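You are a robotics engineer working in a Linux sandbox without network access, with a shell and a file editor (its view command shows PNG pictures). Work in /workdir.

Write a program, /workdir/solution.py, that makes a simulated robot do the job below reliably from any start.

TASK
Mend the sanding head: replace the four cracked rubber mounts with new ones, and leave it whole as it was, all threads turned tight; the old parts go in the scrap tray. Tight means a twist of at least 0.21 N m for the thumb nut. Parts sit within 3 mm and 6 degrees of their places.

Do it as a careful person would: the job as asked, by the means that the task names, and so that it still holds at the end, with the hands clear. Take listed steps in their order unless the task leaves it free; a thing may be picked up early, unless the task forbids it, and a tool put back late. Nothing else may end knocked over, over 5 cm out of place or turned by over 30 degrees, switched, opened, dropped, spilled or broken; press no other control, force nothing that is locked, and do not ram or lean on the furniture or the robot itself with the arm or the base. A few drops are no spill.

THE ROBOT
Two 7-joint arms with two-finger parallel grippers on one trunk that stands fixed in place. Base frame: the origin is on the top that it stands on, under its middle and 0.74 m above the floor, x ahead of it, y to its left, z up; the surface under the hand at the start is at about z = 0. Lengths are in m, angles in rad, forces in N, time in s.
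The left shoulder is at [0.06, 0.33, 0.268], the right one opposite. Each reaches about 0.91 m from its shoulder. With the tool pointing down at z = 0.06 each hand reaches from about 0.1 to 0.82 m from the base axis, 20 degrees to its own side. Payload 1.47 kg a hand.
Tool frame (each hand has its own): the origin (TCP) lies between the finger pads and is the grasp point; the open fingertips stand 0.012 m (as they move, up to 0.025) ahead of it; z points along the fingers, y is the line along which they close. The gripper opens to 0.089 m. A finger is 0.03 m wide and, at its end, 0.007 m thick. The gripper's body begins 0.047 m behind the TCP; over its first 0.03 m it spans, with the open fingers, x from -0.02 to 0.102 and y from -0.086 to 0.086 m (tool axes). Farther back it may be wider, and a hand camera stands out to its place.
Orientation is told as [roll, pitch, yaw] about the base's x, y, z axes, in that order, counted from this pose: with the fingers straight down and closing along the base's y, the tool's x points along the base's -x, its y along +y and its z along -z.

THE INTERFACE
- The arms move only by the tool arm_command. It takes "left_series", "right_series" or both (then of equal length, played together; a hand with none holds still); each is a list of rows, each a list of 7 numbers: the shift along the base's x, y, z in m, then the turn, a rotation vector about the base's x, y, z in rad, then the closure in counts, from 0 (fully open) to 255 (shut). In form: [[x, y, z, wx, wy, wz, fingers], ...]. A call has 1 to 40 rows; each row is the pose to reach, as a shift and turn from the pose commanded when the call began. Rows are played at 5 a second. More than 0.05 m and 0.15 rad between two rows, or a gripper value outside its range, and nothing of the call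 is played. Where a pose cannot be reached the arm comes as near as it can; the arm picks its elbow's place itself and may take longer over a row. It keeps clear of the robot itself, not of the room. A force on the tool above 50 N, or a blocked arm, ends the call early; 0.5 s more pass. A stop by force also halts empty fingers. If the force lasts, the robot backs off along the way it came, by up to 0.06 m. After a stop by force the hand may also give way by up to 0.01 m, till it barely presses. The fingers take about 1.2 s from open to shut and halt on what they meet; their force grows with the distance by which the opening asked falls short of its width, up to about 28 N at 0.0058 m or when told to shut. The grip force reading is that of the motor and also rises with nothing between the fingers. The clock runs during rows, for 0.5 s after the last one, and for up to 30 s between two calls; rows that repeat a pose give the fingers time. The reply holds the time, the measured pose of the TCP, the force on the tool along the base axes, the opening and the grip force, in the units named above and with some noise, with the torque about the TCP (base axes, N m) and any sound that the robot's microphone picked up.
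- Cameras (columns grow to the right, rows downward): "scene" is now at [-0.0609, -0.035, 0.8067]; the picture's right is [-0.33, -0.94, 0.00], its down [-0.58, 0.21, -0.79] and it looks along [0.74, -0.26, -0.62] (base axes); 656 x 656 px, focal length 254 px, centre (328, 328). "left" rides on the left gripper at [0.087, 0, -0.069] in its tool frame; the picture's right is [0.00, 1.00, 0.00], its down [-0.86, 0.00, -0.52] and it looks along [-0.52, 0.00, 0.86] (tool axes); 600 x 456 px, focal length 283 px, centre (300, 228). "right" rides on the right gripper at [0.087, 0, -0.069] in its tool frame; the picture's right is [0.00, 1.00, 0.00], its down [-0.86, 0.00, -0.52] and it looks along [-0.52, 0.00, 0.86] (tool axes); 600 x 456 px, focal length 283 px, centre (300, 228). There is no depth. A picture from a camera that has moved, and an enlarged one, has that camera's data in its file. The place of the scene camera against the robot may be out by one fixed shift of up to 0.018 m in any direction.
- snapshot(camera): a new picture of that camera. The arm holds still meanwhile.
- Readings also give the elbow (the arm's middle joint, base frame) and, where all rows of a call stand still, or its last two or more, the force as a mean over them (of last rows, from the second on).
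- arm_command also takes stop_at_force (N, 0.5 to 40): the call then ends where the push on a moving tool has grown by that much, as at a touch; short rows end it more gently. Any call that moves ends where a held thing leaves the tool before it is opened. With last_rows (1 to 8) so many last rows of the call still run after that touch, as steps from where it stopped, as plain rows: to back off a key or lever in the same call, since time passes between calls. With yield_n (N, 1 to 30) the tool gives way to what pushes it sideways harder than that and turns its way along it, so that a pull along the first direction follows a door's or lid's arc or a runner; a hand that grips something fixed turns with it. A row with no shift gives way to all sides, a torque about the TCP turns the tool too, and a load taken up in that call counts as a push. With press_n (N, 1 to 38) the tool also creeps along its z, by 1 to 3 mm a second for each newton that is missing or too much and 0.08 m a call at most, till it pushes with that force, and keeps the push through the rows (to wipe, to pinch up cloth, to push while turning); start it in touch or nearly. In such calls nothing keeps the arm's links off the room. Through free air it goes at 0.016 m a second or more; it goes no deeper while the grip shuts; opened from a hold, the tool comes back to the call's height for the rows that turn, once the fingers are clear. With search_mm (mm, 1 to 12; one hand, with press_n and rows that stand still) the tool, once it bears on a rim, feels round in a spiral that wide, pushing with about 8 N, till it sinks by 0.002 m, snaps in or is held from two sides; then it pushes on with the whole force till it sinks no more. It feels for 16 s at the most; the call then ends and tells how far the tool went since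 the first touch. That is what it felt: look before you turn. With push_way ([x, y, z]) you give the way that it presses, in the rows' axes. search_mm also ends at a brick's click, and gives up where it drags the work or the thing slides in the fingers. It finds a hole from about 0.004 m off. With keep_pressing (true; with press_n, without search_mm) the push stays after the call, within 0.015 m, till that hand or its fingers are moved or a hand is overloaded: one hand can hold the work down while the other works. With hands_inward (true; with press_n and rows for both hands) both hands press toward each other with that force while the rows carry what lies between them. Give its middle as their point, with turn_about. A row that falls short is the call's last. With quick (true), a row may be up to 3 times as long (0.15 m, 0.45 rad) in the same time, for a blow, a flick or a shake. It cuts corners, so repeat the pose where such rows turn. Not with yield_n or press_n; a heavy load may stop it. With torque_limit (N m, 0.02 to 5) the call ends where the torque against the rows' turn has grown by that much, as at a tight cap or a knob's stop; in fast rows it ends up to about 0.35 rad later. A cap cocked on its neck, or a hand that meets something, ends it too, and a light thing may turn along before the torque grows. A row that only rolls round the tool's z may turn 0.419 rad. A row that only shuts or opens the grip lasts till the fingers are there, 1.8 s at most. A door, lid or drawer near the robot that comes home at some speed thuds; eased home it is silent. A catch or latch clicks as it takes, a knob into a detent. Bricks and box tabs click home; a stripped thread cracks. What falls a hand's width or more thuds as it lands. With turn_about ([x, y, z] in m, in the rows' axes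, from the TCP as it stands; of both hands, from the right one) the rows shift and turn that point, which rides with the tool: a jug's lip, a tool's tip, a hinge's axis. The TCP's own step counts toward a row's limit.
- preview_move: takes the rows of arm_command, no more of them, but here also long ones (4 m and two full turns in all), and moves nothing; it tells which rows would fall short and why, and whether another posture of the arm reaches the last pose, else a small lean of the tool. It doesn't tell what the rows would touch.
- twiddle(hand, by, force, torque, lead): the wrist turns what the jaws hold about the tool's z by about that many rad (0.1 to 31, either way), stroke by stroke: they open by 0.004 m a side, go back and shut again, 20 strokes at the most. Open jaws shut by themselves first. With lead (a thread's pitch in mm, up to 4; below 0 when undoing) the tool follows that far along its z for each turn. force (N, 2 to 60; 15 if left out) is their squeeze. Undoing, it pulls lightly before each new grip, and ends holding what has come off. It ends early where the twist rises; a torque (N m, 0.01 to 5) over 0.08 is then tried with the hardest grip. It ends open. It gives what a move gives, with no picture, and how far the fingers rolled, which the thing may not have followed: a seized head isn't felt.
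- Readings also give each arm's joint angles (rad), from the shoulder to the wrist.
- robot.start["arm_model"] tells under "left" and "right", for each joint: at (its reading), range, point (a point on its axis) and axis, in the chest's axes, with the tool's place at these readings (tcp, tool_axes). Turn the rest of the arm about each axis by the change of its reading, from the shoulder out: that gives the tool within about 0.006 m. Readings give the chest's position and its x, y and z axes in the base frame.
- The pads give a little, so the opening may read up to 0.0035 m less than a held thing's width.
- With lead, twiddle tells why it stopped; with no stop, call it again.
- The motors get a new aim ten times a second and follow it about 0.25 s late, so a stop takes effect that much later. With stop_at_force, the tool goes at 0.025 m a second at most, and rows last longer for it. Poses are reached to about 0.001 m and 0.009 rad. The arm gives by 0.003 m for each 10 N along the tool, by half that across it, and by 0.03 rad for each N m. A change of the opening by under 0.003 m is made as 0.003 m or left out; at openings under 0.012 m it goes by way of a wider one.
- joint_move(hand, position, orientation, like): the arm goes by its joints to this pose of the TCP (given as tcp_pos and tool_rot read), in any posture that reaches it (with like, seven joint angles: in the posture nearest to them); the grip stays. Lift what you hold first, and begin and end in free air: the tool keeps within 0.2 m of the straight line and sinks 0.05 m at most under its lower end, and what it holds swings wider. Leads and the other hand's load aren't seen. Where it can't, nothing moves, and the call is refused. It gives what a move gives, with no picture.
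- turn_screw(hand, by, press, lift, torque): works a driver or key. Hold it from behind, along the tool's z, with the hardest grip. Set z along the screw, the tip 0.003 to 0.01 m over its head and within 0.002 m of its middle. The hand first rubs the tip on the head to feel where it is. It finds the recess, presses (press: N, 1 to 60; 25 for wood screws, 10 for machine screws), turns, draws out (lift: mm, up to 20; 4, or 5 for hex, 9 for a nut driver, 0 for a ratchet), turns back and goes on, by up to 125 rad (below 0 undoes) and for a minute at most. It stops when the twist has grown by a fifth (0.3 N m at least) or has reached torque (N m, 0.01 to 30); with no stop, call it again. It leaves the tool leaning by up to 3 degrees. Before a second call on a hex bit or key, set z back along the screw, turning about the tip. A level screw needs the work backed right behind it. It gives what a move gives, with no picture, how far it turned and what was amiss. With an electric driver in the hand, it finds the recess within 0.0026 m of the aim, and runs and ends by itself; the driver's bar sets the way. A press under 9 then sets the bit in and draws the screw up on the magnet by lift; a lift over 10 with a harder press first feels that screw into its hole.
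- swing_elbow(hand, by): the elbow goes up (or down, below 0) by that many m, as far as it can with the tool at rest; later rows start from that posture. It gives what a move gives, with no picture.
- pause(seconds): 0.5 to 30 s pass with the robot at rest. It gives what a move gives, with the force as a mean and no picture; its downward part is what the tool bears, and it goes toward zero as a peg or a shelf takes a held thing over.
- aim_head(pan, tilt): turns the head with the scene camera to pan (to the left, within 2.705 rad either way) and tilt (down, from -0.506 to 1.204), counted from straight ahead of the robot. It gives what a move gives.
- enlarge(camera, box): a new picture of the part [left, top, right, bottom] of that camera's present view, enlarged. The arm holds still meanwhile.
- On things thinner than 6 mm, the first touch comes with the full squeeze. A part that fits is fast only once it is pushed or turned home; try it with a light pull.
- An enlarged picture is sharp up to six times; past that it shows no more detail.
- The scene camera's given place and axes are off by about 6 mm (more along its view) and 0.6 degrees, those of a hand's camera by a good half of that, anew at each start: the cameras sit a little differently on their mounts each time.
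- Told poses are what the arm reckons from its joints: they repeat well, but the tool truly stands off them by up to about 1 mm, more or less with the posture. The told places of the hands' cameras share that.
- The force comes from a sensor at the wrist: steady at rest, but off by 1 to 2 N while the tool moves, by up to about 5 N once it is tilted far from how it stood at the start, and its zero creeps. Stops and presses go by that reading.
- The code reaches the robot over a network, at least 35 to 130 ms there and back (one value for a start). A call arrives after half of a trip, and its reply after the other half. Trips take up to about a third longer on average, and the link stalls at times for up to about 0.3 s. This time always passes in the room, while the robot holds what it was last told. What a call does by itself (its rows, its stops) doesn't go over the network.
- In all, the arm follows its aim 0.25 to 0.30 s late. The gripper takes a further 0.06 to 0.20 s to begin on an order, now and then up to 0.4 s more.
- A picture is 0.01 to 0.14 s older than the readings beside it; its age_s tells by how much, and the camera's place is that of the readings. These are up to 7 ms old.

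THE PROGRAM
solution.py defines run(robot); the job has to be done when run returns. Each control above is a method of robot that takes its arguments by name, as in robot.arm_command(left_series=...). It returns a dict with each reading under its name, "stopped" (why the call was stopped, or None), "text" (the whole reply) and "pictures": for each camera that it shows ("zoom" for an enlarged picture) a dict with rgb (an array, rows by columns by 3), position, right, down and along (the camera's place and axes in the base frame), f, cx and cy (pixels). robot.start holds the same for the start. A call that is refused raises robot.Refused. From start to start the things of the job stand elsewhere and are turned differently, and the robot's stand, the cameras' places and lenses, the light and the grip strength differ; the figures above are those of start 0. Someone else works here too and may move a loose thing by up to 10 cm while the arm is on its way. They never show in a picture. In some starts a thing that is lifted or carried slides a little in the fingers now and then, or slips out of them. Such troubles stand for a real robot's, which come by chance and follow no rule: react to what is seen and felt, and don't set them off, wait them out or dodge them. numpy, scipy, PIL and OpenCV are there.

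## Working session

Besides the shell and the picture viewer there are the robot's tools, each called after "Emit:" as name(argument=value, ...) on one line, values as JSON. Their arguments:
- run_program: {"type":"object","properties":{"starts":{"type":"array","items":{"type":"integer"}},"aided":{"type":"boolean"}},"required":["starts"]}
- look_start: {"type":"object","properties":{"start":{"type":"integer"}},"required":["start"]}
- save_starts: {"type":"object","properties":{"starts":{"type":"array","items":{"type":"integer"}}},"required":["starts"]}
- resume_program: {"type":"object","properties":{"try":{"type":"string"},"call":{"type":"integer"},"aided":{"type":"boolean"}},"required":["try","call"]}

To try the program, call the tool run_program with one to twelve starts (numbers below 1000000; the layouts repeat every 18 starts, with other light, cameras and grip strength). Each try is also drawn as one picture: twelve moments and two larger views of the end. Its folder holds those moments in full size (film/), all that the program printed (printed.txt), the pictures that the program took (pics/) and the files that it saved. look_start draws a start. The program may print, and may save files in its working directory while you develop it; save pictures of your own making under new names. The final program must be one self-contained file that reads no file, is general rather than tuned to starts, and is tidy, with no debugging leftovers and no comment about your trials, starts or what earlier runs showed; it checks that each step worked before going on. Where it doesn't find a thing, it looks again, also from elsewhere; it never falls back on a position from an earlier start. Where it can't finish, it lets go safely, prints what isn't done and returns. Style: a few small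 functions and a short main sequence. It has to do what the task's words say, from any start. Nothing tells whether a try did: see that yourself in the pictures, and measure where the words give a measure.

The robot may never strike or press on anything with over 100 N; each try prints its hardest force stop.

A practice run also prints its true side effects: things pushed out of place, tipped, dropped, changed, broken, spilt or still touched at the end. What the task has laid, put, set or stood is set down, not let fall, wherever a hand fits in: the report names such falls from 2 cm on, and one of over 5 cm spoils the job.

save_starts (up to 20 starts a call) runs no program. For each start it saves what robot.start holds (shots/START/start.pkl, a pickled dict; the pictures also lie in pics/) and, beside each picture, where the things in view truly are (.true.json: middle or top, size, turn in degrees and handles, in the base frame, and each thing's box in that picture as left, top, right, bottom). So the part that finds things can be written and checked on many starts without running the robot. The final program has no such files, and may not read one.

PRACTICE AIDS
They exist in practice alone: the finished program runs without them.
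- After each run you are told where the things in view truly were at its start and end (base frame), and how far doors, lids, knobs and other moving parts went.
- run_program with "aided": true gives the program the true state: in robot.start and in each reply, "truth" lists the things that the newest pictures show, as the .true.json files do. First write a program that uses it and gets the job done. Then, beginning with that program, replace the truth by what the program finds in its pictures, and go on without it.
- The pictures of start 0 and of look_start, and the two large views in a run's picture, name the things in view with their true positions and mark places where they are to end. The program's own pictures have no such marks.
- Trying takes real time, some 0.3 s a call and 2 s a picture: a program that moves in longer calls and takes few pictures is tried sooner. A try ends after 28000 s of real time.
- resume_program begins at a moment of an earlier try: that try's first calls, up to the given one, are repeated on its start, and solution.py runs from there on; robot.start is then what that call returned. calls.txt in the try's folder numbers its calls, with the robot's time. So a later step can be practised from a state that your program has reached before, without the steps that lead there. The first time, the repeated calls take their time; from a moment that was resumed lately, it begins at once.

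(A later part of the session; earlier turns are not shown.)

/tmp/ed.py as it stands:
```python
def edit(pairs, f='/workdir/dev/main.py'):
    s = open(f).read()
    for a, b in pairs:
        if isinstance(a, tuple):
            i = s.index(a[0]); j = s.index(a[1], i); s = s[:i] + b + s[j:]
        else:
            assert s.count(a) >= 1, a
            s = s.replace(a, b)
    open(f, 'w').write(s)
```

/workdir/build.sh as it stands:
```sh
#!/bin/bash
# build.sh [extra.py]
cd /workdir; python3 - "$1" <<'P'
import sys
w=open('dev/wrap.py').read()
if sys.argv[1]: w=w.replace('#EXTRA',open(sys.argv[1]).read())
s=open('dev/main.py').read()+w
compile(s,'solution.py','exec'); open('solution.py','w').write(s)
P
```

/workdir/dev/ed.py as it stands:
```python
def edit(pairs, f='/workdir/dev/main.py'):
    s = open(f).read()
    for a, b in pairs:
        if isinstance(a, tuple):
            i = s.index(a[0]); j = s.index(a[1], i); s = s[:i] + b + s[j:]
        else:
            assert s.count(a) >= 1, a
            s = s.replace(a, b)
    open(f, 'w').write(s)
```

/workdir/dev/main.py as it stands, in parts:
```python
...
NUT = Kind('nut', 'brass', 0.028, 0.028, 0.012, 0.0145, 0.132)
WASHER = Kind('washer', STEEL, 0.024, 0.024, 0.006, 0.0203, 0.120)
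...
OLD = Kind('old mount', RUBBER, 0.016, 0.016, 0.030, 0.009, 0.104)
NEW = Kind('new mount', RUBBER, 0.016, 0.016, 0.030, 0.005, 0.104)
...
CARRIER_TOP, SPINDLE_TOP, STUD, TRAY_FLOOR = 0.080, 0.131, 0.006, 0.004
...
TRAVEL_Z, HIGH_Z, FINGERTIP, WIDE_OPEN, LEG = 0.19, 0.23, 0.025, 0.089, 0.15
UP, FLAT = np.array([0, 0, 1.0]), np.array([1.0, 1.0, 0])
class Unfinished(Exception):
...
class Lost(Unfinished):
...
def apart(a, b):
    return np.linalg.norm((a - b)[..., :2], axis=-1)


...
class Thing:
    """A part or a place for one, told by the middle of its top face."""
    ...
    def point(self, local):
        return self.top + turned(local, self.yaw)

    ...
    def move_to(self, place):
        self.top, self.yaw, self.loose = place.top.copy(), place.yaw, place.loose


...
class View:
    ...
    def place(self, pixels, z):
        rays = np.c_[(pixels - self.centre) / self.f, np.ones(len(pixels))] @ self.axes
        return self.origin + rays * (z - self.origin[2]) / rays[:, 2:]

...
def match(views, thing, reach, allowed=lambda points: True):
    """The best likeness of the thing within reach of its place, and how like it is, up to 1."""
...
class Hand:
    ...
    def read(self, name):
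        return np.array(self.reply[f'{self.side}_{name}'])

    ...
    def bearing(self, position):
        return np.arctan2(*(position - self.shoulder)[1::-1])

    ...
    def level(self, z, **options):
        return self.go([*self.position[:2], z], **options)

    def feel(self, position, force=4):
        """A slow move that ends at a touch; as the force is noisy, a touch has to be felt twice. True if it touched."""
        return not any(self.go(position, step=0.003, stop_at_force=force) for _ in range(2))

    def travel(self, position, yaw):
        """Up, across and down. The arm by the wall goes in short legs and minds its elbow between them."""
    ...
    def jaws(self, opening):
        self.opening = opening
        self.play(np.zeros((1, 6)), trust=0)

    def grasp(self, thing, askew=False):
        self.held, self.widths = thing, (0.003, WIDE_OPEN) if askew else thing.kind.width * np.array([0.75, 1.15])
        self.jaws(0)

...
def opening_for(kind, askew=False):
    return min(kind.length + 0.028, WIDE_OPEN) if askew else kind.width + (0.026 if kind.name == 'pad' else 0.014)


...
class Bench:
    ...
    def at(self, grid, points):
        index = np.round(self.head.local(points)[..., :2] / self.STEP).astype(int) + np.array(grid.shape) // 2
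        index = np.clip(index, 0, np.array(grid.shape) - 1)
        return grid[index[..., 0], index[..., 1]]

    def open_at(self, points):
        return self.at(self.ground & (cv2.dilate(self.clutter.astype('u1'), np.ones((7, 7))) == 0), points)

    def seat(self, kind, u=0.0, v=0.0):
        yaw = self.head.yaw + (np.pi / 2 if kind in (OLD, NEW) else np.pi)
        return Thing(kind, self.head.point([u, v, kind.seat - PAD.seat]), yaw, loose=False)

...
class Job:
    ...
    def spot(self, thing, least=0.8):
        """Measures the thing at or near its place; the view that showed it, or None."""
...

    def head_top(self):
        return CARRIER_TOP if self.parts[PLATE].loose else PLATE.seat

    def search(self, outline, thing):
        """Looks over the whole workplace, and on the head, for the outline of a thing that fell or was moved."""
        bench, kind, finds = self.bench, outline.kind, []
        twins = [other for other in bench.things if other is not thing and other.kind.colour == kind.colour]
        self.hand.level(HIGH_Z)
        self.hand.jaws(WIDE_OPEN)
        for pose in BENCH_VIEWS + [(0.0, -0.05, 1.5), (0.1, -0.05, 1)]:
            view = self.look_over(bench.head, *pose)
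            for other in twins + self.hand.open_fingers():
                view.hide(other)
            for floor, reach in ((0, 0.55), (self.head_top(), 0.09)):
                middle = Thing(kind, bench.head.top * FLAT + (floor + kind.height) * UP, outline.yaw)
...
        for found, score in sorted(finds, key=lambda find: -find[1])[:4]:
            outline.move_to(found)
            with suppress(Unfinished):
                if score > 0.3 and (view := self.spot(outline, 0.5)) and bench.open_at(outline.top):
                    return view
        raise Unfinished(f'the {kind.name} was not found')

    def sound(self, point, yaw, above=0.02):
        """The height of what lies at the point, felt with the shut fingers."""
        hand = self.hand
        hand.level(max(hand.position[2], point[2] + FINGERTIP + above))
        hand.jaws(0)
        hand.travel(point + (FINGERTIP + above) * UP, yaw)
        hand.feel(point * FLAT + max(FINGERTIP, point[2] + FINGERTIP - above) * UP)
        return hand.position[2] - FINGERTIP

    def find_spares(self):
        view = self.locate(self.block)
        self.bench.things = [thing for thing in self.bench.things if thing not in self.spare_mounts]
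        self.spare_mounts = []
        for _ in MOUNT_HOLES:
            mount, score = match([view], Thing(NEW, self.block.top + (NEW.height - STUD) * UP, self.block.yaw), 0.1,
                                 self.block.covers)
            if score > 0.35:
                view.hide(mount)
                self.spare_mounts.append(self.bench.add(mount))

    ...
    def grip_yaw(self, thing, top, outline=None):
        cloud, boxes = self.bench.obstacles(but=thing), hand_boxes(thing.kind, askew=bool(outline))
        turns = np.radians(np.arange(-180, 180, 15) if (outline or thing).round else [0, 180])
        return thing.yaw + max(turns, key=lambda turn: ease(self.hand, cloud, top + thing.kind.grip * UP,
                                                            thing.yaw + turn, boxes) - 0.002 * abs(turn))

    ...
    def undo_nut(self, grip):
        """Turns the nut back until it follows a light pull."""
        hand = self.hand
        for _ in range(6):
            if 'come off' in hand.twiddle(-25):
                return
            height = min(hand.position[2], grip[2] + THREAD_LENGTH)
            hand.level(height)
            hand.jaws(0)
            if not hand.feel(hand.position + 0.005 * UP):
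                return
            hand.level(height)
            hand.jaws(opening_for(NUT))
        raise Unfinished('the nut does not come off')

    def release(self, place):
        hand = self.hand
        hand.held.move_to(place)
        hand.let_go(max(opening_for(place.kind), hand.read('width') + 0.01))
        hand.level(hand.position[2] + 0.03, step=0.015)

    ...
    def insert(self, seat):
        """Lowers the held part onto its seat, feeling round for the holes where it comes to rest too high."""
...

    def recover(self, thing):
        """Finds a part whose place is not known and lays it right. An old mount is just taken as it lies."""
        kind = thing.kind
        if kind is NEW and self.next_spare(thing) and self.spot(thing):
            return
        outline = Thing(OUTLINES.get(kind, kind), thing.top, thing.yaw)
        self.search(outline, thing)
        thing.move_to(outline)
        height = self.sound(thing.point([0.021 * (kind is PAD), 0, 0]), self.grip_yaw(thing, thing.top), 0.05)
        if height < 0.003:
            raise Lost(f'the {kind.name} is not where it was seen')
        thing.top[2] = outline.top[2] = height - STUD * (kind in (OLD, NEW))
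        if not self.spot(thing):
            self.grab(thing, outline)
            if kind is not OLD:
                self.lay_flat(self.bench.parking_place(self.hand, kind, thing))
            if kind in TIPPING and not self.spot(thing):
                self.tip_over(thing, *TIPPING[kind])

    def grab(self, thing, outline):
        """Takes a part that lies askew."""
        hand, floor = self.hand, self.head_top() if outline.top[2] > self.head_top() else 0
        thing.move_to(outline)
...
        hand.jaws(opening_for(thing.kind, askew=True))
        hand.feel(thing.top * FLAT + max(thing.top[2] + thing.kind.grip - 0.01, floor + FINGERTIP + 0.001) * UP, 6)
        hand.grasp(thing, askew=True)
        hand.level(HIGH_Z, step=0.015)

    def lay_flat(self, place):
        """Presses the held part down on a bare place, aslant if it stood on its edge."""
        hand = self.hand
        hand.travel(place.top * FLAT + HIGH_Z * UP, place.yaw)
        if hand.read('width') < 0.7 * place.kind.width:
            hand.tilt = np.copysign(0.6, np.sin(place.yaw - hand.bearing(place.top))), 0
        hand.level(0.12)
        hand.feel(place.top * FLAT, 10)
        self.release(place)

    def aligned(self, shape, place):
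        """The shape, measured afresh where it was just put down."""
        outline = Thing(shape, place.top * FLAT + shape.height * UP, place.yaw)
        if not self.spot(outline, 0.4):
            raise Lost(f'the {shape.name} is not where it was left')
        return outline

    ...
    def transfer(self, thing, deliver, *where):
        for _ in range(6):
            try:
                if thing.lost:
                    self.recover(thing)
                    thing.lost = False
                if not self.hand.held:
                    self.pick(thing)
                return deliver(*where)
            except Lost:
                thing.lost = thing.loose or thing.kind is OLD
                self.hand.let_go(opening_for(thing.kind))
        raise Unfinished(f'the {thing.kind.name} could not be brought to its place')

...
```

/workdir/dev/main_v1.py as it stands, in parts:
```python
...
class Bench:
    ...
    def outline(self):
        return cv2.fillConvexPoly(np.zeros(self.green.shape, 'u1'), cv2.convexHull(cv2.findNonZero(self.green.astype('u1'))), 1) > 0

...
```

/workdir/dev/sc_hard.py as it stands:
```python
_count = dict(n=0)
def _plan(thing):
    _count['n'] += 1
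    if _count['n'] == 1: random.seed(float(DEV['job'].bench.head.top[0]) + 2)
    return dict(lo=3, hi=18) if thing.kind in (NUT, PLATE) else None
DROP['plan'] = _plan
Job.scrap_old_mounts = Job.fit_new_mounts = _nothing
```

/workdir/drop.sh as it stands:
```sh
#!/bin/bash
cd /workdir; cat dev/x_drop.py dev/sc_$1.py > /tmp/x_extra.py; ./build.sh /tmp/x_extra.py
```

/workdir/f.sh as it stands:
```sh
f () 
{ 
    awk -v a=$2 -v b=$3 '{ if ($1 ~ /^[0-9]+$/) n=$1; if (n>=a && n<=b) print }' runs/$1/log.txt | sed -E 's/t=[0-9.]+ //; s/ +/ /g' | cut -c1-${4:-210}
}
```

View /tmp/m.png

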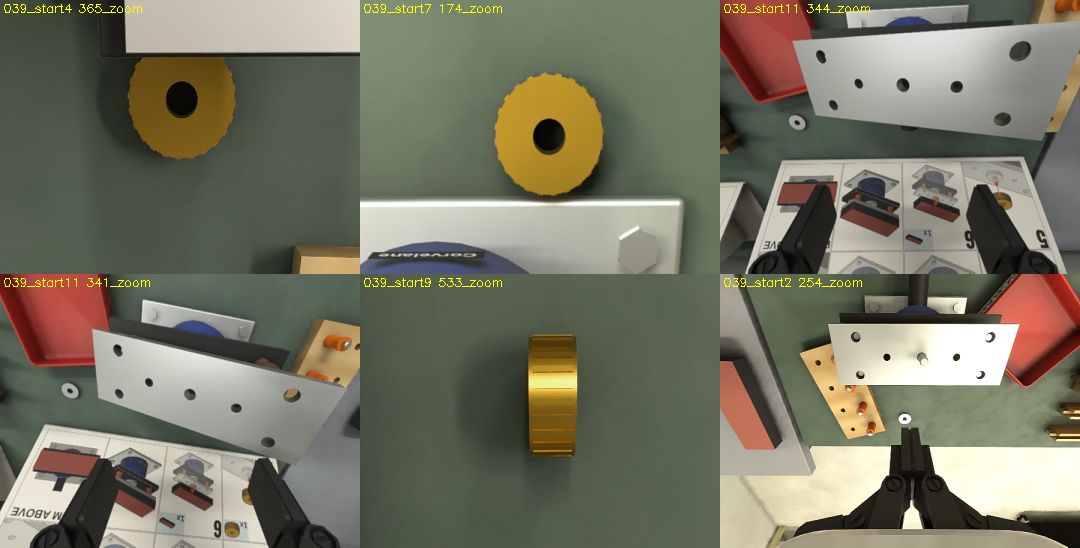

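```bash
cd /workdir; python3 - <<'P'
import sys; sys.path.insert(0,'dev')
from ed import edit
edit([
(("    def open_at(self, points):","    def seat(self, kind"),""),
(("    def head_top(self):","    def search("),'''    def within_reach(self, points):
        bench = self.bench
        clear = cv2.dilate(bench.clutter.astype('u1'), np.ones((7, 7))) == 0
        return bench.at(bench.ground & clear, points) & (apart(points, self.hand.shoulder) < 0.72)

'''),
("""            for floor, reach in ((0, 0.55), (self.head_top(), 0.09)):
                middle = Thing(kind, bench.head.top * FLAT + (floor + kind.height) * UP, outline.yaw)
                finds.append(match([view], middle, reach, bench.open_at))
""","""            for z, reach in [(kind.height, 0.55)] + [(kind.seat, 0.09)] * bool(kind.seat):
                finds.append(match([view], Thing(kind, bench.head.top * FLAT + z * UP, outline.yaw), reach, self.within_reach))
"""),
("(view := self.spot(outline, 0.5)) and bench.open_at(outline.top):","(view := self.spot(outline, 0.4)) and self.within_reach(outline.top):"),
(("    def sound(self","    def find_spares"),'''    def sound(self, point, yaw):
        """The height of what lies at the point, felt with the shut fingers."""
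        hand, over = self.hand, point * FLAT + max(TRAVEL_Z, point[2] + FINGERTIP + 0.02) * UP
        hand.level(max(hand.position[2], over[2]))
        hand.jaws(0)
        hand.travel(over, yaw)
        hand.feel(point * FLAT + FINGERTIP * UP)
        return hand.position[2] - FINGERTIP

'''),
("    def recover(self, thing):\n","    def recover(self, thing, cramped):\n"),
(("        height = self.sound(thing.point([0.021","            self.grab(thing, outline)"),"""        height = self.sound(thing.point([0.04 * (not thing.round), 0, 0]), self.grip_yaw(thing, thing.top))
        if not 0.003 < height < thing.top[2] + kind.length + 0.02:
            raise Lost(f'the {kind.name} cannot be touched from above')
        thing.top[2] = outline.top[2] = height - STUD * (kind in (OLD, NEW))
        if cramped or not self.spot(thing):
"""),
(("    def grab(self","    def aligned("),'''    def grab(self, thing, outline):
        """Takes a part that lies askew."""
        hand = self.hand
        thing.move_to(outline)
        hand.travel(thing.top * FLAT + HIGH_Z * UP, self.grip_yaw(thing, thing.top, outline))
        hand.jaws(opening_for(thing.kind, askew=True))
        if hand.feel(thing.top * FLAT + max(thing.top[2] + thing.kind.grip - 0.01, FINGERTIP + 0.001) * UP, 6):
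            hand.level(hand.position[2] + 0.001)
        hand.grasp(thing, askew=True)
        if not hand.level(HIGH_Z, step=0.005, stop_at_force=15):
            raise Lost(f'the {thing.kind.name} is caught')

    def lay_flat(self, place):
        """Presses the held part down on a bare place, aslant if it may have stood on its edge."""
        hand = self.hand
        hand.travel(place.top * FLAT + HIGH_Z * UP, place.yaw)
        if hand.read('width') < 0.7 * place.kind.width:
            hand.tilt = np.copysign(0.6, np.sin(place.yaw - hand.bearing(place.top))), 0
        elif place.kind in (NUT, WASHER):
            hand.tilt = 0, 0.6
        hand.level(HIGH_Z)
        hand.feel(place.top * FLAT, 10)
        self.release(place)

'''),
("""        for _ in range(6):
            try:
                if thing.lost:
                    self.recover(thing)
""","""        for attempt in range(6):
            try:
                if thing.lost:
                    self.recover(thing, cramped=attempt % 3 == 2)
"""),
("""            except Lost:
                thing.lost =""","""            except Lost as loss:
                trouble, thing.lost = loss,"""),
("raise Unfinished(f'the {thing.kind.name} could not be brought to its place')","raise Unfinished(trouble)"),
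])
P
sed -n '/def transfer/,/def take_apart/p' dev/main.py; sed -i 's/+ 2)$/+ 3)/' dev/sc_hard.py; ./drop.sh hard
```

```text
    def transfer(self, thing, deliver, *where):
        for attempt in range(6):
            try:
                if thing.lost:
                    self.recover(thing, cramped=attempt % 3 == 2)
                    thing.lost = False
                if not self.hand.held:
                    self.pick(thing)
                return deliver(*where)
            except Lost as loss:
                trouble, thing.lost = loss, thing.loose or thing.kind is OLD
                self.hand.let_go(opening_for(thing.kind))
        raise Unfinished(trouble)

    def take_apart(self):
```

Emit:
run_program(starts=[2,3,4,7,9,11,12,15], aided=true)

```text
start 2: the program ran to its end; ended at 1104 s after 556 calls; force stops 0; side effects: none; picture: runs/040_start2/film.png
truly, at the start (base frame, m): new rubber mount middle [0.54, 0.275, 0.028], turned 61.0 degrees; new rubber mount middle [0.501, 0.297, 0.028], turned 61.0 degrees; new rubber mount middle [0.462, 0.319, 0.028], turned 61.0 degrees; new rubber mount middle [0.422, 0.341, 0.028], turned 61.0 degrees; pad plate middle [0.484, 0.435, 0.109], turned 45.0 degrees; sanding pad middle [0.484, 0.435, 0.124], turned 45.0 degrees; cracked rubber mount middle [0.453, 0.378, 0.092], turned 45.0 degrees; cracked rubber mount middle [0.428, 0.404, 0.092], turned 45.0 degrees; scrap tray top [0.588, 0.559, 0.004], turned -82.0 degrees; leaflet middle [-0.006, 0.459, 0.811], turned 45.0 degrees
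truly, at the end (base frame, m): new rubber mount middle [0.54, 0.275, 0.028], turned 61.0 degrees; new rubber mount middle [0.501, 0.297, 0.028], turned 61.0 degrees; pad plate middle [0.485, 0.435, 0.109], turned 44.0 degrees; thick washer middle [0.485, 0.435, 0.117], turned 45.0 degrees; thumb nut middle [0.466, 0.516, 0.006], turned 121.0 degrees; sanding pad middle [0.357, 0.145, 0.017], turned -45.0 degrees; cracked rubber mount middle [0.428, 0.404, 0.092], turned 46.0 degrees; cracked rubber mount middle [0.516, 0.491, 0.092], turned 45.0 degrees; scrap tray top [0.588, 0.559, 0.004], turned -82.0 degrees; scrap tray middle [0.588, 0.559, 0.015], turned -82.0 degrees; leaflet middle [0.287, 0.706, 0.133], turned 38.0 degrees; spares block middle [0.472, 0.291, 0.008], turned 61.0 degrees; walnut panel middle [0.647, 0.732, 0.047], turned 45.0 degrees; walnut panel middle [0.682, 0.697, 0.047], turned 45.0 degrees; walnut panel middle [0.718, 0.661, 0.047], turned 45.0 degrees; walnut panel middle [0.753, 0.626, 0.047], turned 45.0 degrees
Stopped: the nut is not in the fingers. Not done: put together

start 3: the program ran to its end; ended at 1412 s after 630 calls; force stops 0; side effects: none; picture: runs/040_start3/film.png
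truly, at the start (base frame, m): new rubber mount middle [0.46, 0.228, 0.028], turned 34.0 degrees; new rubber mount middle [0.435, 0.265, 0.028], turned 34.0 degrees; new rubber mount middle [0.409, 0.303, 0.028], turned 34.0 degrees; new rubber mount middle [0.384, 0.34, 0.028], turned 34.0 degrees; pad plate middle [0.484, 0.435, 0.109], turned 45.0 degrees; sanding pad middle [0.484, 0.435, 0.124], turned 45.0 degrees; cracked rubber mount middle [0.453, 0.378, 0.092], turned 45.0 degrees; cracked rubber mount middle [0.428, 0.404, 0.092], turned 45.0 degrees; scrap tray top [0.6, 0.567, 0.004], turned 54.0 degrees; leaflet middle [0.301, 0.653, 0.133], turned 38.0 degrees; spares block middle [0.405, 0.273, 0.008], turned 34.0 degrees; leaflet middle [-0.006, 0.459, 0.811], turned 45.0 degrees
truly, at the end (base frame, m): new rubber mount middle [0.46, 0.228, 0.028], turned 34.0 degrees; new rubber mount middle [0.435, 0.265, 0.028], turned 34.0 degrees; sanding pad middle [0.485, 0.435, 0.124], turned 45.0 degrees; spares block middle [0.405, 0.273, 0.008], turned 34.0 degrees; leaflet middle [0.301, 0.653, 0.133], turned 38.0 degrees

start 4: the program ran to its end; ended at 1337 s after 534 calls; force stops 0; side effects: none; picture: runs/040_start4/film.png
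truly, at the start (base frame, m): new rubber mount middle [0.307, -0.389, 0.028], turned -47.0 degrees; new rubber mount middle [0.339, -0.359, 0.028], turned -47.0 degrees; new rubber mount middle [0.372, -0.328, 0.028], turned -47.0 degrees; pad plate middle [0.506, -0.414, 0.109], turned -45.0 degrees; sanding pad middle [0.506, -0.414, 0.124], turned -45.0 degrees; scrap tray top [0.61, -0.56, 0.004], turned -40.0 degrees; leaflet middle [0.757, -0.207, 0.133], turned -49.0 degrees; spares block middle [0.309, -0.359, 0.008], turned -47.0 degrees; scrap tray middle [0.61, -0.56, 0.015], turned -40.0 degrees
truly, at the end (base frame, m): new rubber mount middle [0.274, -0.42, 0.028], turned -47.0 degrees; new rubber mount middle [0.307, -0.389, 0.028], turned -47.0 degrees; new rubber mount middle [0.339, -0.359, 0.028], turned -47.0 degrees; new rubber mount middle [0.372, -0.328, 0.028], turned -47.0 degrees; pad plate middle [0.506, -0.414, 0.109], turned -45.0 degrees; thumb nut middle [0.506, -0.414, 0.126], turned 174.0 degrees; sanding pad middle [0.407, -0.52, 0.017], turned -45.0 degrees; cracked rubber mount middle [0.449, -0.382, 0.092], turned -46.0 degrees; cracked rubber mount middle [0.475, -0.357, 0.092], turned -46.0 degrees; cracked rubber mount middle [0.537, -0.47, 0.092], turned -45.0 degrees; cracked rubber mount middle [0.562, -0.445, 0.092], turned -46.0 degrees; scrap tray top [0.61, -0.56, 0.004], turned -40.0 degrees; scrap tray middle [0.61, -0.56, 0.015], turned -40.0 degrees; spares block middle [0.309, -0.359, 0.008], turned -47.0 degrees; leaflet middle [0.757, -0.207, 0.133], turned -49.0 degrees; walnut panel middle [0.732, -0.647, 0.047], turned -45.0 degrees
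Stopped: the nut does not come tight. Not done: put together

start 7: the program ran to its end; ended at 957 s after 473 calls; force stops 0; side effects: none; picture: runs/040_start7/film.png
truly, at the start (base frame, m): new rubber mount middle [0.492, 0.23, 0.028], turned 48.0 degrees; new rubber mount middle [0.459, 0.26, 0.028], turned 48.0 degrees; new rubber mount middle [0.425, 0.29, 0.028], turned 48.0 degrees; new rubber mount middle [0.391, 0.32, 0.028], turned 48.0 degrees; pad plate middle [0.484, 0.435, 0.109], turned 45.0 degrees; sanding pad middle [0.484, 0.435, 0.124], turned 45.0 degrees; cracked rubber mount middle [0.453, 0.378, 0.092], turned 45.0 degrees; cracked rubber mount middle [0.428, 0.404, 0.092], turned 45.0 degrees; cracked rubber mount middle [0.515, 0.491, 0.092], turned 45.0 degrees; scrap tray top [0.554, 0.579, 0.004], turned -98.0 degrees; leaflet middle [0.273, 0.698, 0.133], turned 40.0 degrees; leaflet middle [-0.006, 0.459, 0.811], turned 45.0 degrees
truly, at the end (base frame, m): new rubber mount middle [0.492, 0.23, 0.028], turned 48.0 degrees; new rubber mount middle [0.459, 0.26, 0.028], turned 48.0 degrees; new rubber mount middle [0.425, 0.29, 0.028], turned 48.0 degrees; new rubber mount middle [0.391, 0.32, 0.028], turned 48.0 degrees; pad plate middle [0.598, 0.423, 0.009], turned 41.0 degrees; thick washer middle [0.559, 0.347, 0.003], turned -45.0 degrees; thumb nut middle [0.538, 0.283, 0.006], turned -136.0 degrees; sanding pad middle [0.356, 0.146, 0.017], turned -45.0 degrees; cracked rubber mount middle [0.453, 0.378, 0.092], turned 45.0 degrees; cracked rubber mount middle [0.54, 0.466, 0.092], turned 47.0 degrees; cracked rubber mount middle [0.516, 0.492, 0.092], turned 45.0 degrees; scrap tray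 top [0.554, 0.579, 0.004], turned -98.0 degrees; scrap tray middle [0.554, 0.579, 0.015], turned -98.0 degrees; spares block middle [0.428, 0.26, 0.008], turned 48.0 degrees; walnut panel middle [0.682, 0.697, 0.047], turned 45.0 degrees; panel rack middle [0.7, 0.679, 0.012], turned 45.0 degrees
Stopped: the plate is not in the fingers. Not done: put together

start 9: the program ran to its end; ended at 1236 s after 566 calls; force stops 0; side effects: none; picture: runs/040_start9/film.png
truly, at the start (base frame, m): new rubber mount middle [0.494, 0.241, 0.028], turned 46.0 degrees; new rubber mount middle [0.462, 0.273, 0.028], turned 46.0 degrees; new rubber mount middle [0.429, 0.304, 0.028], turned 46.0 degrees; new rubber mount middle [0.397, 0.335, 0.028], turned 46.0 degrees; pad plate middle [0.484, 0.435, 0.109], turned 45.0 degrees; sanding pad middle [0.484, 0.435, 0.124], turned 45.0 degrees; cracked rubber mount middle [0.453, 0.378, 0.092], turned 45.0 degrees; cracked rubber mount middle [0.428, 0.404, 0.092], turned 45.0 degrees; cracked rubber mount middle [0.515, 0.492, 0.092], turned 45.0 degrees; scrap tray top [0.589, 0.58, 0.004], turned 54.0 degrees; leaflet middle [0.333, 0.609, 0.133], turned 42.0 degrees; spares block middle [0.431, 0.274, 0.008], turned 46.0 degrees; scrap tray middle [0.589, 0.58, 0.015], turned 54.0 degrees
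truly, at the end (base frame, m): new rubber mount middle [0.494, 0.241, 0.028], turned 46.0 degrees; new rubber mount middle [0.462, 0.273, 0.028], turned 46.0 degrees; new rubber mount middle [0.429, 0.304, 0.028], turned 46.0 degrees; sanding pad middle [0.485, 0.435, 0.124], turned 45.0 degrees; spares block middle [0.431, 0.274, 0.008], turned 46.0 degrees; leaflet middle [0.333, 0.609, 0.133], turned 42.0 degrees

start 11: the program ran to its end; ended at 695 s after 285 calls; force stops 0; side effects: none; picture: runs/040_start11/film.png
truly, at the start (base frame, m): new rubber mount middle [0.353, -0.331, 0.028], turned -45.0 degrees; new rubber mount middle [0.385, -0.299, 0.028], turned -45.0 degrees; new rubber mount middle [0.416, -0.267, 0.028], turned -45.0 degrees; new rubber mount middle [0.448, -0.236, 0.028], turned -45.0 degrees; pad plate middle [0.506, -0.414, 0.109], turned -45.0 degrees; sanding pad middle [0.506, -0.414, 0.124], turned -45.0 degrees; cracked rubber mount middle [0.449, -0.383, 0.092], turned -45.0 degrees; cracked rubber mount middle [0.474, -0.357, 0.092], turned -45.0 degrees; cracked rubber mount middle [0.537, -0.47, 0.092], turned -45.0 degrees; scrap tray top [0.593, -0.554, 0.004], turned 147.0 degrees; spares block middle [0.386, -0.269, 0.008], turned -45.0 degrees; leaflet middle [0.693, -0.246, 0.133], turned -46.0 degrees
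truly, at the end (base frame, m): new rubber mount middle [0.353, -0.331, 0.028], turned -45.0 degrees; new rubber mount middle [0.385, -0.299, 0.028], turned -45.0 degrees; new rubber mount middle [0.416, -0.267, 0.028], turned -45.0 degrees; new rubber mount middle [0.448, -0.236, 0.028], turned -45.0 degrees; pad plate middle [0.506, -0.413, 0.109], turned -45.0 degrees; thick washer middle [0.506, -0.413, 0.117], turned -45.0 degrees; thumb nut middle [0.629, -0.369, 0.014], turned 135.0 degrees; sanding pad middle [0.256, -0.182, 0.017], turned -45.0 degrees; cracked rubber mount middle [0.449, -0.383, 0.092], turned -45.0 degrees; cracked rubber mount middle [0.475, -0.357, 0.092], turned -45.0 degrees; cracked rubber mount middle [0.563, -0.445, 0.092], turned -45.0 degrees; scrap tray top [0.593, -0.554, 0.004], turned 147.0 degrees; leaflet middle [0.693, -0.246, 0.133], turned -46.0 degrees; scrap tray middle [0.593, -0.554, 0.015], turned 147.0 degrees; walnut panel middle [0.803, -0.576, 0.047], turned -45.0 degrees; walnut panel middle [0.767, -0.612, 0.047], turned -45.0 degrees
Stopped: the nut is not in the fingers. Not done: take apart,  nothing,  nothing, put together

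start 12: the program ran to its end; ended at 796 s after 419 calls; force stops 0; side effects: none; picture: runs/040_start12/film.png
truly, at the start (base frame, m): new rubber mount middle [0.477, 0.208, 0.028], turned 36.0 degrees; new rubber mount middle [0.45, 0.244, 0.028], turned 36.0 degrees; new rubber mount middle [0.424, 0.28, 0.028], turned 36.0 degrees; new rubber mount middle [0.397, 0.317, 0.028], turned 36.0 degrees; pad plate middle [0.484, 0.435, 0.109], turned 45.0 degrees; sanding pad middle [0.484, 0.435, 0.124], turned 45.0 degrees; cracked rubber mount middle [0.515, 0.492, 0.092], turned 45.0 degrees; scrap tray top [0.639, 0.505, 0.004], turned 32.0 degrees; leaflet middle [0.295, 0.709, 0.133], turned 42.0 degrees; spares block middle [0.421, 0.25, 0.008], turned 36.0 degrees
truly, at the end (base frame, m): new rubber mount middle [0.477, 0.208, 0.028], turned 36.0 degrees; new rubber mount middle [0.45, 0.244, 0.028], turned 36.0 degrees; new rubber mount middle [0.424, 0.28, 0.028], turned 36.0 degrees; new rubber mount middle [0.397, 0.317, 0.028], turned 36.0 degrees; pad plate middle [0.552, 0.377, 0.005], turned 44.0 degrees; thick washer middle [0.687, 0.369, 0.003], turned 18.0 degrees; thumb nut middle [0.369, 0.134, 0.006], turned 0.0 degrees; sanding pad middle [0.571, 0.315, 0.017], turned 44.0 degrees; cracked rubber mount middle [0.453, 0.379, 0.092], turned 42.0 degrees; cracked rubber mount middle [0.428, 0.404, 0.092], turned 45.0 degrees; cracked rubber mount middle [0.516, 0.456, 0.088], turned -109.0 degrees; cracked rubber mount middle [0.515, 0.491, 0.092], turned 44.0 degrees; scrap tray middle [0.642, 0.507, 0.015], turned 35.0 degrees; spares block middle [0.421, 0.25, 0.008], turned 36.0 degrees; walnut panel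 middle [0.682, 0.697, 0.047], turned 45.0 degrees; cross bar middle [0.841, 0.552, 0.015], turned 45.0 degrees
Stopped: the plate is not in the fingers. Not done: take apart,  nothing,  nothing, put together

start 15: the program ran to its end; ended at 957 s after 512 calls; force stops 2, the hardest at 50 N; side effects: none; picture: runs/040_start15/film.png
truly, at the start (base frame, m): new rubber mount middle [0.541, 0.259, 0.028], turned 67.0 degrees; new rubber mount middle [0.5, 0.276, 0.028], turned 67.0 degrees; new rubber mount middle [0.458, 0.294, 0.028], turned 67.0 degrees; new rubber mount middle [0.417, 0.311, 0.028], turned 67.0 degrees; pad plate middle [0.484, 0.435, 0.109], turned 45.0 degrees; sanding pad middle [0.484, 0.435, 0.124], turned 45.0 degrees; cracked rubber mount middle [0.453, 0.378, 0.092], turned 45.0 degrees; cracked rubber mount middle [0.428, 0.404, 0.092], turned 45.0 degrees; cracked rubber mount middle [0.515, 0.491, 0.092], turned 45.0 degrees; scrap tray top [0.667, 0.485, 0.004], turned -42.0 degrees; leaflet middle [0.369, 0.593, 0.133], turned 41.0 degrees; spares block middle [0.471, 0.266, 0.008], turned 67.0 degrees; scrap tray middle [0.667, 0.485, 0.015], turned -42.0 degrees
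truly, at the end (base frame, m): new rubber mount middle [0.528, 0.227, 0.024], turned 152.0 degrees; new rubber mount middle [0.486, 0.244, 0.024], turned 153.0 degrees; new rubber mount middle [0.447, 0.266, 0.024], turned -29.0 degrees; new rubber mount middle [0.402, 0.296, 0.024], turned -171.0 degrees; pad plate middle [0.403, 0.225, 0.005], turned -23.0 degrees; thick washer middle [0.559, 0.347, 0.003], turned -45.0 degrees; thumb nut middle [0.623, 0.368, 0.006], turned -54.0 degrees; sanding pad middle [0.273, 0.038, 0.017], turned -45.0 degrees; cracked rubber mount middle [0.453, 0.378, 0.092], turned 45.0 degrees; cracked rubber mount middle [0.428, 0.404, 0.092], turned 45.0 degrees; spares block middle [0.477, 0.275, 0.008], turned 62.0 degrees; leaflet middle [0.369, 0.593, 0.133], turned 41.0 degrees
Stopped: the plate is not in the fingers. Not done: put together
```

```bash
cd /workdir; cat > ev2.sh <<'P'
python3 ev.py $1 400 | grep -v "^    [0-9]* \(spot\|FOUND\|SEARCH\|LAY\)\|not in the fingers in \(set_down\|insert\)\|heard: thud\|release" | sed -E 's/ err \[[^]]*\] yaw [-0-9.]+//; s/ moved [0-9.]+//; s/RAISE (Lost|Unfinished) the/!/; s/\(the readings.*//' | cut -c5-110 | awk -v m=${2:-30} '/^[0-9]*_start|_start/{n=0} {n++; if(n<m) print}'
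P
bash ev2.sh 040_start2,040_start4,040_start7,040_start11,040_start12,040_start15 28
```

```text
40_start2 END calls 556 real 647 t=1104.3 searches 1 homes 2 err mean 0.7
97 DROP nut row 3 of 4
98 ! nut is not in the fingers in pick
123 DELIVERED nut
151 DROP plate row 2 of 3
211 DELIVERED plate
224 DROP plate row 4 of 5
225 ! plate is not in the fingers in pick
289 DELIVERED plate
326 DROP nut row 1 of 6
373 ! nut is not where it was seen in pick
408 GRAB nut [0.4652 0.5152 0.0189]
417 ! nut is not in the fingers in grab
464 ! nut is not where it was seen in pick
510 ! nut is not where it was seen in pick
544 GRAB nut [0.4661 0.5161 0.0115]
553 ! nut is not in the fingers in grab
554 ! nut is not in the fingers in transfer
554 PRINT Stopped: the nut is not in the fingers. Not done: put together
40_start4 END calls 534 real 907 t=1336.5 searches 0 homes 2 err mean 0.3
77 DROP nut row 1 of 4
127 DELIVERED nut
149 DROP plate row 2 of 5
150 ! plate is not in the fingers in pick
199 DELIVERED plate
213 DROP plate row 0 of 1
247 NOSPOT plate score 0.74 share 0.38 no truth
247 ! plate is not where it was left in pick
276 GRAB plate [ 0.4754 -0.3869  0.1201]
283 grabbed 0.058
319 DELIVERED plate
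350 ! nut is not in the fingers in pick
395 DROP nut row 9 of 12
423 GRAB nut [ 0.4654 -0.3681  0.1255]
432 grabbed 0.0272
532 ! nut does not come tight in insert
532 PRINT Stopped: the nut does not come tight. Not done: put together
40_start7 END calls 473 real 515 t=956.6 searches 0 homes 0 err mean 1.0
102 DROP nut row 6 of 8
160 DELIVERED nut
183 DROP plate row 2 of 5
184 ! plate is not in the fingers in pick
239 DELIVERED plate
253 DROP plate row 2 of 3
299 ! plate is not where it was seen in pick
331 GRAB plate [0.5964 0.4218 0.0169]
340 ! plate is not in the fingers in grab
385 ! plate is not where it was seen in pick
429 ! plate is not where it was seen in pick
461 GRAB plate [0.5968 0.4219 0.0163]
470 ! plate is not in the fingers in grab
471 ! plate is not in the fingers in transfer
471 PRINT Stopped: the plate is not in the fingers. Not done: put together
40_start11 END calls 285 real 393 t=694.7 searches 0 homes 0 err mean 1.0
76 DROP nut row 13 of 22
111 NOSPOT nut score 0.46 share 0.29 tilt 90
111 GRAB nut [ 0.6338 -0.3749  0.0263]
120 ! nut is not in the fingers in grab
149 GRAB nut [ 0.6299 -0.3692  0.0264]
158 ! nut is not in the fingers in grab
192 NOSPOT nut score 0.51 share 0.29 tilt 90
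192 GRAB nut [ 0.6194 -0.3585  0.0264]
201 ! nut is not in the fingers in grab
235 NOSPOT nut score 0.46 share 0.29 tilt 90
235 GRAB nut [ 0.6239 -0.3656  0.0263]
244 ! nut is not in the fingers in grab
273 GRAB nut [ 0.6276 -0.3688  0.0264]
282 ! nut is not in the fingers in grab
283 ! nut is not in the fingers in transfer
283 PRINT Stopped: the nut is not in the fingers. Not done: take apart,  nothing,  nothing, put together
40_start12 END calls 419 real 454 t=796.2 searches 0 homes 0 err mean 3.7
101 DROP nut row 1 of 9
159 DELIVERED nut
187 DROP plate row 0 of 1
188 ! plate is not in the fingers in pick
243 ! plate is not held by its middle in check_grip
277 GRAB plate [0.4928 0.4289 0.1335]
284 ! plate is caught in grab
331 ! plate is not where it was seen in pick
375 ! plate is not where it was seen in pick
407 GRAB plate [0.552  0.3769 0.0094]
416 ! plate is not in the fingers in grab
417 ! plate is not in the fingers in transfer
417 PRINT Stopped: the plate is not in the fingers. Not done: take apart,  nothing,  nothing, put together
40_start15 END calls 512 real 562 t=956.5 searches 0 homes 0 err mean 1.7
100 DROP nut row 4 of 8
157 DELIVERED nut
180 DROP plate row 0 of 5
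181 ! plate is not in the fingers in pick
237 DELIVERED plate
253 DROP plate row 0 of 4
307 ! plate is not where it was seen in pick
345 GRAB plate [0.3942 0.2542 0.0251]
354 ! plate is not in the fingers in grab
406 ! plate is not in the fingers in pick
459 [pick plate] w=0.0 stopped in row 1 (left hand): the force on the tool passed its limit at 50 N 
459 ! plate is not in the fingers in pick
498 GRAB plate [0.3918 0.2182 0.0092]
508 [pick plate] w=0.0331 stopped in row 1 (left hand): the force on the tool passed its limit at 50 N 
509 ! plate is not in the fingers in grab
510 ! plate is not in the fingers in transfer
510 PRINT Stopped: the plate is not in the fingers. Not done: put together
```

```bash
cd /workdir; source f.sh; f 040_start11 112 120 150 | sed 's/q=.*\] //' ; echo; f 040_start4 338 351 190 | grep -v "pause\|enlarge" | sed -E 's/q=\[[^]]*\]//'; echo ...; f 040_start4 432 470 300 | grep -v "pause\|enlarge" | sed -E 's/q=\[[^]]*\]//' | cut -c1-230
```

```text
 112 arm_com p=[ 0.6313 -0.3776 0.2279] r=[0.002 0. 0.929] F=[ 0. -0.2 -0.8] w=0.0 
 113 arm_com p=[ 0.6341 -0.3754 0.2301] r=[ 0.002 -0.002 0.792] F=[ 0. -0.2 -0.4] w=0.0 
 114 arm_com p=[ 0.634 -0.3753 0.2303] r=[ 0.002 -0.002 0.792] F=[ 0.2 0. -0.3] w=0.0557 
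 115 arm_com p=[ 0.6338 -0.3752 0.1643] r=[ 0.002 -0.002 0.792] F=[ 0. 0. -0.1] w=0.0557 {'stop_at_force': 6
 116 arm_com p=[ 0.6334 -0.3749 0.0988] r=[ 0.002 -0.002 0.792] F=[ 0.1 0. -0.1] w=0.0557 {'stop_at_force': 6
 117 arm_com p=[ 0.6337 -0.3747 0.048 ] r=[-0.001 0.005 0.791] F=[0.6 0. 1. ] w=0.0557 {'stop_at_force': 6}
 118 arm_com p=[ 0.6331 -0.3749 0.0481] r=[-0.001 0.005 0.789] F=[-0.3 0. 1.4] w=0.0557 {'stop_at_force': 6
 119 arm_com p=[ 0.634 -0.3744 0.0488] r=[ 0. -0.004 0.794] F=[-0.3 0.2 0.6] w=0.0557 
 120 arm_com p=[ 0.6348 -0.3751 0.0518] r=[-0.003 -0.009 0.79 ] F=[ 0.4 -0.5 4. ] w=0.0 
 T thumb nut [0.633, -0.375, 0.014] y-46.0 t90
RAISE Lost the nut is not in the fingers in grab

 338 arm_com p=[ 0.505 -0.4136 0.1898] r=[-0.007 -0.002 2.36 ] F=[ 0.2 0. -0.4] w=0.0  
 339 arm_com p=[ 0.4906 -0.3998 0.1896] r=[0.002 0. 2.358] F=[ 0. 0.1 -0.6] w=0.0  
 340 arm_com p=[ 0.4917 -0.3992 0.1447] r=[0.002 0. 2.36 ] F=[0.2 0.3 0.4] w=0.0  {'stop_at_force': 4} ["stopped in row 17 (right hand): the force o
 T thick was [0.506, -0.414, 0.117] y-46.0 t0
 341 arm_com p=[ 0.4919 -0.3993 0.1448] r=[ 0.002 -0.002 2.36 ] F=[ 0.3 -0.1 -0.4] w=0.0  {'stop_at_force': 4} ["stopped in row 2 (right hand): the 
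home washer dz -0.2
pick nut
 342 arm_com p=[ 0.491 -0.3994 0.1891] r=[0.002 0. 2.36 ] F=[ 0. 0. -1.1] w=0.0  
 343 arm_com p=[ 0.3418 -0.0907 0.1898] r=[-0.004 0.005 1.567] F=[ 0.1 0.1 -0.3] w=0.0  
spot nut score 0.83 share 1.00 no truth moved 0.8
 346 arm_com p=[ 0.343 -0.1592 0.1898] r=[-0.005 0.002 -2.358] F=[-0.1 -0.2 -1. ] w=0.0  
 347 arm_com p=[ 0.343 -0.1593 0.1897] r=[-0.005 0. -2.359] F=[ 0.1 0. -0.9] w=0.0424  
 348 arm_com p=[ 0.3428 -0.1584 0.0472] r=[-0.005 0. -2.359] F=[ 0.1 -0.2 -0.6] w=0.0424  {'stop_at_force': 10} 
 T thumb nut [0.267, -0.151, 0.006] y134.0 t180
 349 arm_com p=[ 0.3431 -0.1584 0.0272] r=[ 0.003 0. -2.36 ] F=[-0.1 0.1 -0.8] w=0.0424  {'stop_at_force': 6} 
 350 arm_com p=[ 0.3431 -0.1586 0.027 ] r=[ 0.003 0. -2.36 ] F=[ 0.1 0.1 -0.8] w=0.0  
RAISE Lost the nut is not in the fingers in pick
 351 arm_com p=[ 0.3431 -0.1586 0.027 ] r=[ 0.003 0. -2.36 ] F=[ 0.1 -0.1 -0.8] w=0.0416  
SEARCH nut
...
 432 arm_com p=[ 0.4653 -0.3681 0.2301] r=[ 0. -0.002 -1.305] F=[ 0.3 0. -0.9] w=0.0272  {'stop_at_force': 15} 
 T thumb nut [0.465, -0.367, 0.211] y59.0 t180
grabbed 0.0272
park nut [-0.13 0.11] 270 r 0.44
LAY nut [ 0.4915 -0.2444 0.012 ]
 433 arm_com p=[ 0.4912 -0.2442 0.2296] r=[-0.001 -0.002 -2.351] F=[-0.1 0. -1.1] w=0.0272  
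 T thumb nut [0.492, -0.244, 0.21] y-1.0 t180
 434 arm_com p=[ 0.491 -0.2446 0.2304] r=[ 0.002 0.602 -2.358] F=[ 1.1 0.4 -0.1] w=0.0272  
 T thumb nut [0.499, -0.236, 0.215] y-7.0 t145
 435 arm_com p=[ 0.491 -0.2441 0.1638] r=[ 0. 0.6 -2.36] F=[ 0.8 0.6 -0.2] w=0.0272  {'stop_at_force': 10} 
 T thumb nut [0.499, -0.236, 0.148] y-7.0 t146
 436 arm_com p=[ 0.4911 -0.2442 0.0985] r=[ 0.001 0.6 -2.36 ] F=[ 1. 0.2 -0.4] w=0.0272  {'stop_at_force': 10} 
 T thumb nut [0.499, -0.236, 0.083] y-7.0 t146
 437 arm_com p=[ 0.4917 -0.2449 0.0325] r=[ 0. 0.599 -2.351] F=[ 1.1 0.4 -0.4] w=0.0272  {'stop_at_force': 10} 
 T thumb nut [0.499, -0.237, 0.017] y-7.0 t146
 438 arm_com p=[ 0.4921 -0.2449 0.0292] r=[ 0. 0.601 -2.351] F=[0.8 0.1 0.7] w=0.0272  {'stop_at_force': 10} ["stopped in row 4 (right hand): the force on the tool changed by as much as was asked; the commanded pose now lies on th
 T thumb nut [0.5, -0.236, 0.014] y-7.0 t146
 439 arm_com p=[ 0.492 -0.2445 0.0292] r=[ 0. 0.601 -2.351] F=[0.9 0.3 1. ] w=0.0272  {'stop_at_force': 10} ["stopped in row 3 (right hand): the force on the tool changed by as much as was asked; the commanded pose now lies on the
release nut dz 2.7
 440 arm_com p=[ 0.492 -0.2445 0.0292] r=[ 0. 0.601 -2.351] F=[1.1 0.2 0. ] w=0.0424  
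 T thumb nut [0.504, -0.233, 0.006] y0.0 t180
 441 arm_com p=[ 0.492 -0.2446 0.0591] r=[ 0. 0.601 -2.351] F=[1. 0.4 0.3] w=0.0424  
pick nut
 442 arm_com p=[ 0.4906 -0.2453 0.1899] r=[-0.002 0.597 -2.355] F=[1.2 0.6 0.1] w=0.0424  
 443 arm_com p=[ 0.4915 -0.245 0.1894] r=[ 0.003 0.004 -2.358] F=[ 0.2 0.1 -0.9] w=0.0424  
 444 arm_com p=[ 0.4431 -0.292 0.1905] r=[ 0.002 0. -2.355] F=[ 0.1 0.3 -1. ] w=0.0424  
 447 arm_com p=[ 0.4552 -0.2812 0.1901] r=[ 0. -0.003 -2.354] F=[ 0.2 0.1 -0.4] w=0.0424  
spot nut score 0.89 share 1.00 err [-0.4 -0.1] yaw -0.0 tilt 180 moved 16.6
 450 arm_com p=[ 0.5035 -0.2333 0.1895] r=[-0.003 -0.002 -1.311] F=[ 0.1 0.2 -0.7] w=0.0424  
 451 arm_com p=[ 0.5035 -0.2335 0.1896] r=[-0.003 -0.002 -1.314] F=[ 0.3 0.2 -0.6] w=0.0424  
 452 arm_com p=[ 0.5033 -0.2328 0.0472] r=[-0.003 -0.002 -1.312] F=[ 0.2 0.1 -0.5] w=0.0424  {'stop_at_force': 10} 
 453 arm_com p=[ 0.5039 -0.2336 0.027 ] r=[-0.003 -0.002 -1.314] F=[ 0.2 0.2 -0.5] w=0.0424  {'stop_at_force': 6} 
 454 arm_com p=[ 0.5034 -0.234 0.0271] r=[ 0.002 0.002 -1.309] F=[ 0.6 -0.1 -0.2] w=0.0267  
 T thumb nut [0.503, -0.233, 0.006] y0.0 t180
 455 arm_com p=[ 0.504 -0.2333 0.0383] r=[ 0.002 0.002 -1.309] F=[ 0.4 0.1 -1.3] w=0.0267  
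 T thumb nut [0.504, -0.233, 0.017] y0.0 t180
 456 arm_com p=[ 0.5032 -0.2333 0.1895] r=[ 0.002 0.002 -1.309] F=[ 0.5 0.3 -1.6] w=0.0267  
 T thumb nut [0.503, -0.233, 0.169] y0.0 t180
insert nut
 457 arm_com p=[ 0.506 -0.4149 0.1904] r=[-0.002 0. 2.36 ] F=[ 0.5 0.3 -1.1] w=0.0267  
 T thumb nut [0.506, -0.414, 0.169] y-150.0 t180
 458 arm_com p=[ 0.5056 -0.4136 0.1682] r=[-0.002 -0.002 2.361] F=[ 0.4 0.5 -1.6] w=0.0267  
 T thumb nut [0.506, -0.413, 0.147] y-150.0 t180
 459 arm_com p=[ 0.5058 -0.4139 0.1469] r=[-0.002 0. 2.361] F=[-0.2 0. 0. ] w=0.0267  {'stop_at_force': 4} ["stopped in row 9 (right hand): the force on the tool changed by as much as was asked; the commanded pose now lies on the 
 T thumb nut [0.506, -0.414, 0.126] y-150.0 t180
 460 arm_com p=[ 0.5059 -0.4139 0.1469] r=[-0.002 0. 2.361] F=[ 0.2 0. -0.2] w=0.0267  {'stop_at_force': 4} ["stopped in row 2 (right hand): the force on the tool changed by as much as was asked; the commanded pose now lies on the
 461 arm_com p=[ 0.5055 -0.4141 0.1468] r=[ 0.004 0.002 -1.662] F=[ 0.2 0.1 -0.4] w=0.0267  
 T thick was [0.506, -0.414, 0.117] y-34.0 t0; thumb nut [0.506, -0.414, 0.126] y-20.0 t180
 462 twiddle p=[ 0.5059 -0.4138 0.146 ] r=[-0.002 0. 1.623] F=[ 0.2 0.2 -0.2] w=0.0412  {'by': 3, 'lead': 1.25, 'torque': 0.3} ['fingers rolled: 3.002', 'strokes: 2']
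 T thumb nut [0.506, -0.414, 0.126] y168.0 t180
 463 arm_com p=[ 0.5054 -0.4137 0.1491] r=[-0.002 0. 1.623] F=[ 0.4 0.1 -0.3] w=0.0412  {'stop_at_force': 6} 
 464 arm_com p=[ 0.5057 -0.4137 0.1486] r=[-0.002 0.002 -1.625] F=[ 0.3 -0.2 -0.3] w=0.0412  
 465 twiddle p=[ 0.5052 -0.4141 0.149 ] r=[ 0. -0.004 1.656] F=[ 0.5 0. -0.5] w=0.0416  {'by': 3, 'lead': 1.25, 'torque': 0.3} ['fingers rolled: 3.002', 'strokes: 2']
 T thick was [0.506, -0.414, 0.117] y-54.0 t0; thumb nut [0.505, -0.413, 0.126] y-4.0 t180
 466 arm_com p=[ 0.5054 -0.4139 0.1478] r=[0.007 0.003 1.656] F=[ 0.4 -0.1 -0.5] w=0.0416  {'stop_at_force': 6} 
 467 arm_com p=[ 0.5054 -0.4139 0.1482] r=[ 0.003 0.003 -1.606] F=[ 0.2 -0.1 -0.4] w=0.0416  
 468 twiddle p=[ 0.5057 -0.4143 0.1483] r=[ 0. -0.005 1.677] F=[ 0.1 0.2 -0.6] w=0.042  {'by': 3, 'lead': 1.25, 'torque': 0.3} ['fingers rolled: 3.002', 'strokes: 2']
 T thick was [0.506, -0.414, 0.117] y-72.0 t0; thumb nut [0.506, -0.414, 0.126] y-176.0 t180
 469 arm_com p=[ 0.5057 -0.4143 0.1483] r=[ 0. -0.005 1.677] F=[ 0.3 0.2 -0.6] w=0.042  {'stop_at_force': 6} 
 470 arm_com p=[ 0.5057 -0.4143 0.1478] r=[ 0.002 0.009 -1.61 ] F=[ 0.2 0. -0.3] w=0.042  
```

```bash
cd /workdir; python3 - <<'P'
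import sys; sys.path.insert(0,'dev')
from ed import edit
edit([
("    def recover(self, thing, cramped):\n","    def recover(self, thing):\n"),
("if cramped or not self.spot(thing):","if not self.spot(thing):"),
("""        for attempt in range(6):
            try:
                if thing.lost:
                    self.recover(thing, cramped=attempt % 3 == 2)
""","""        for _ in range(6):
            try:
                if thing.lost:
                    self.recover(thing)
"""),
])
P
./drop.sh flip
```

```text
(no output)
```

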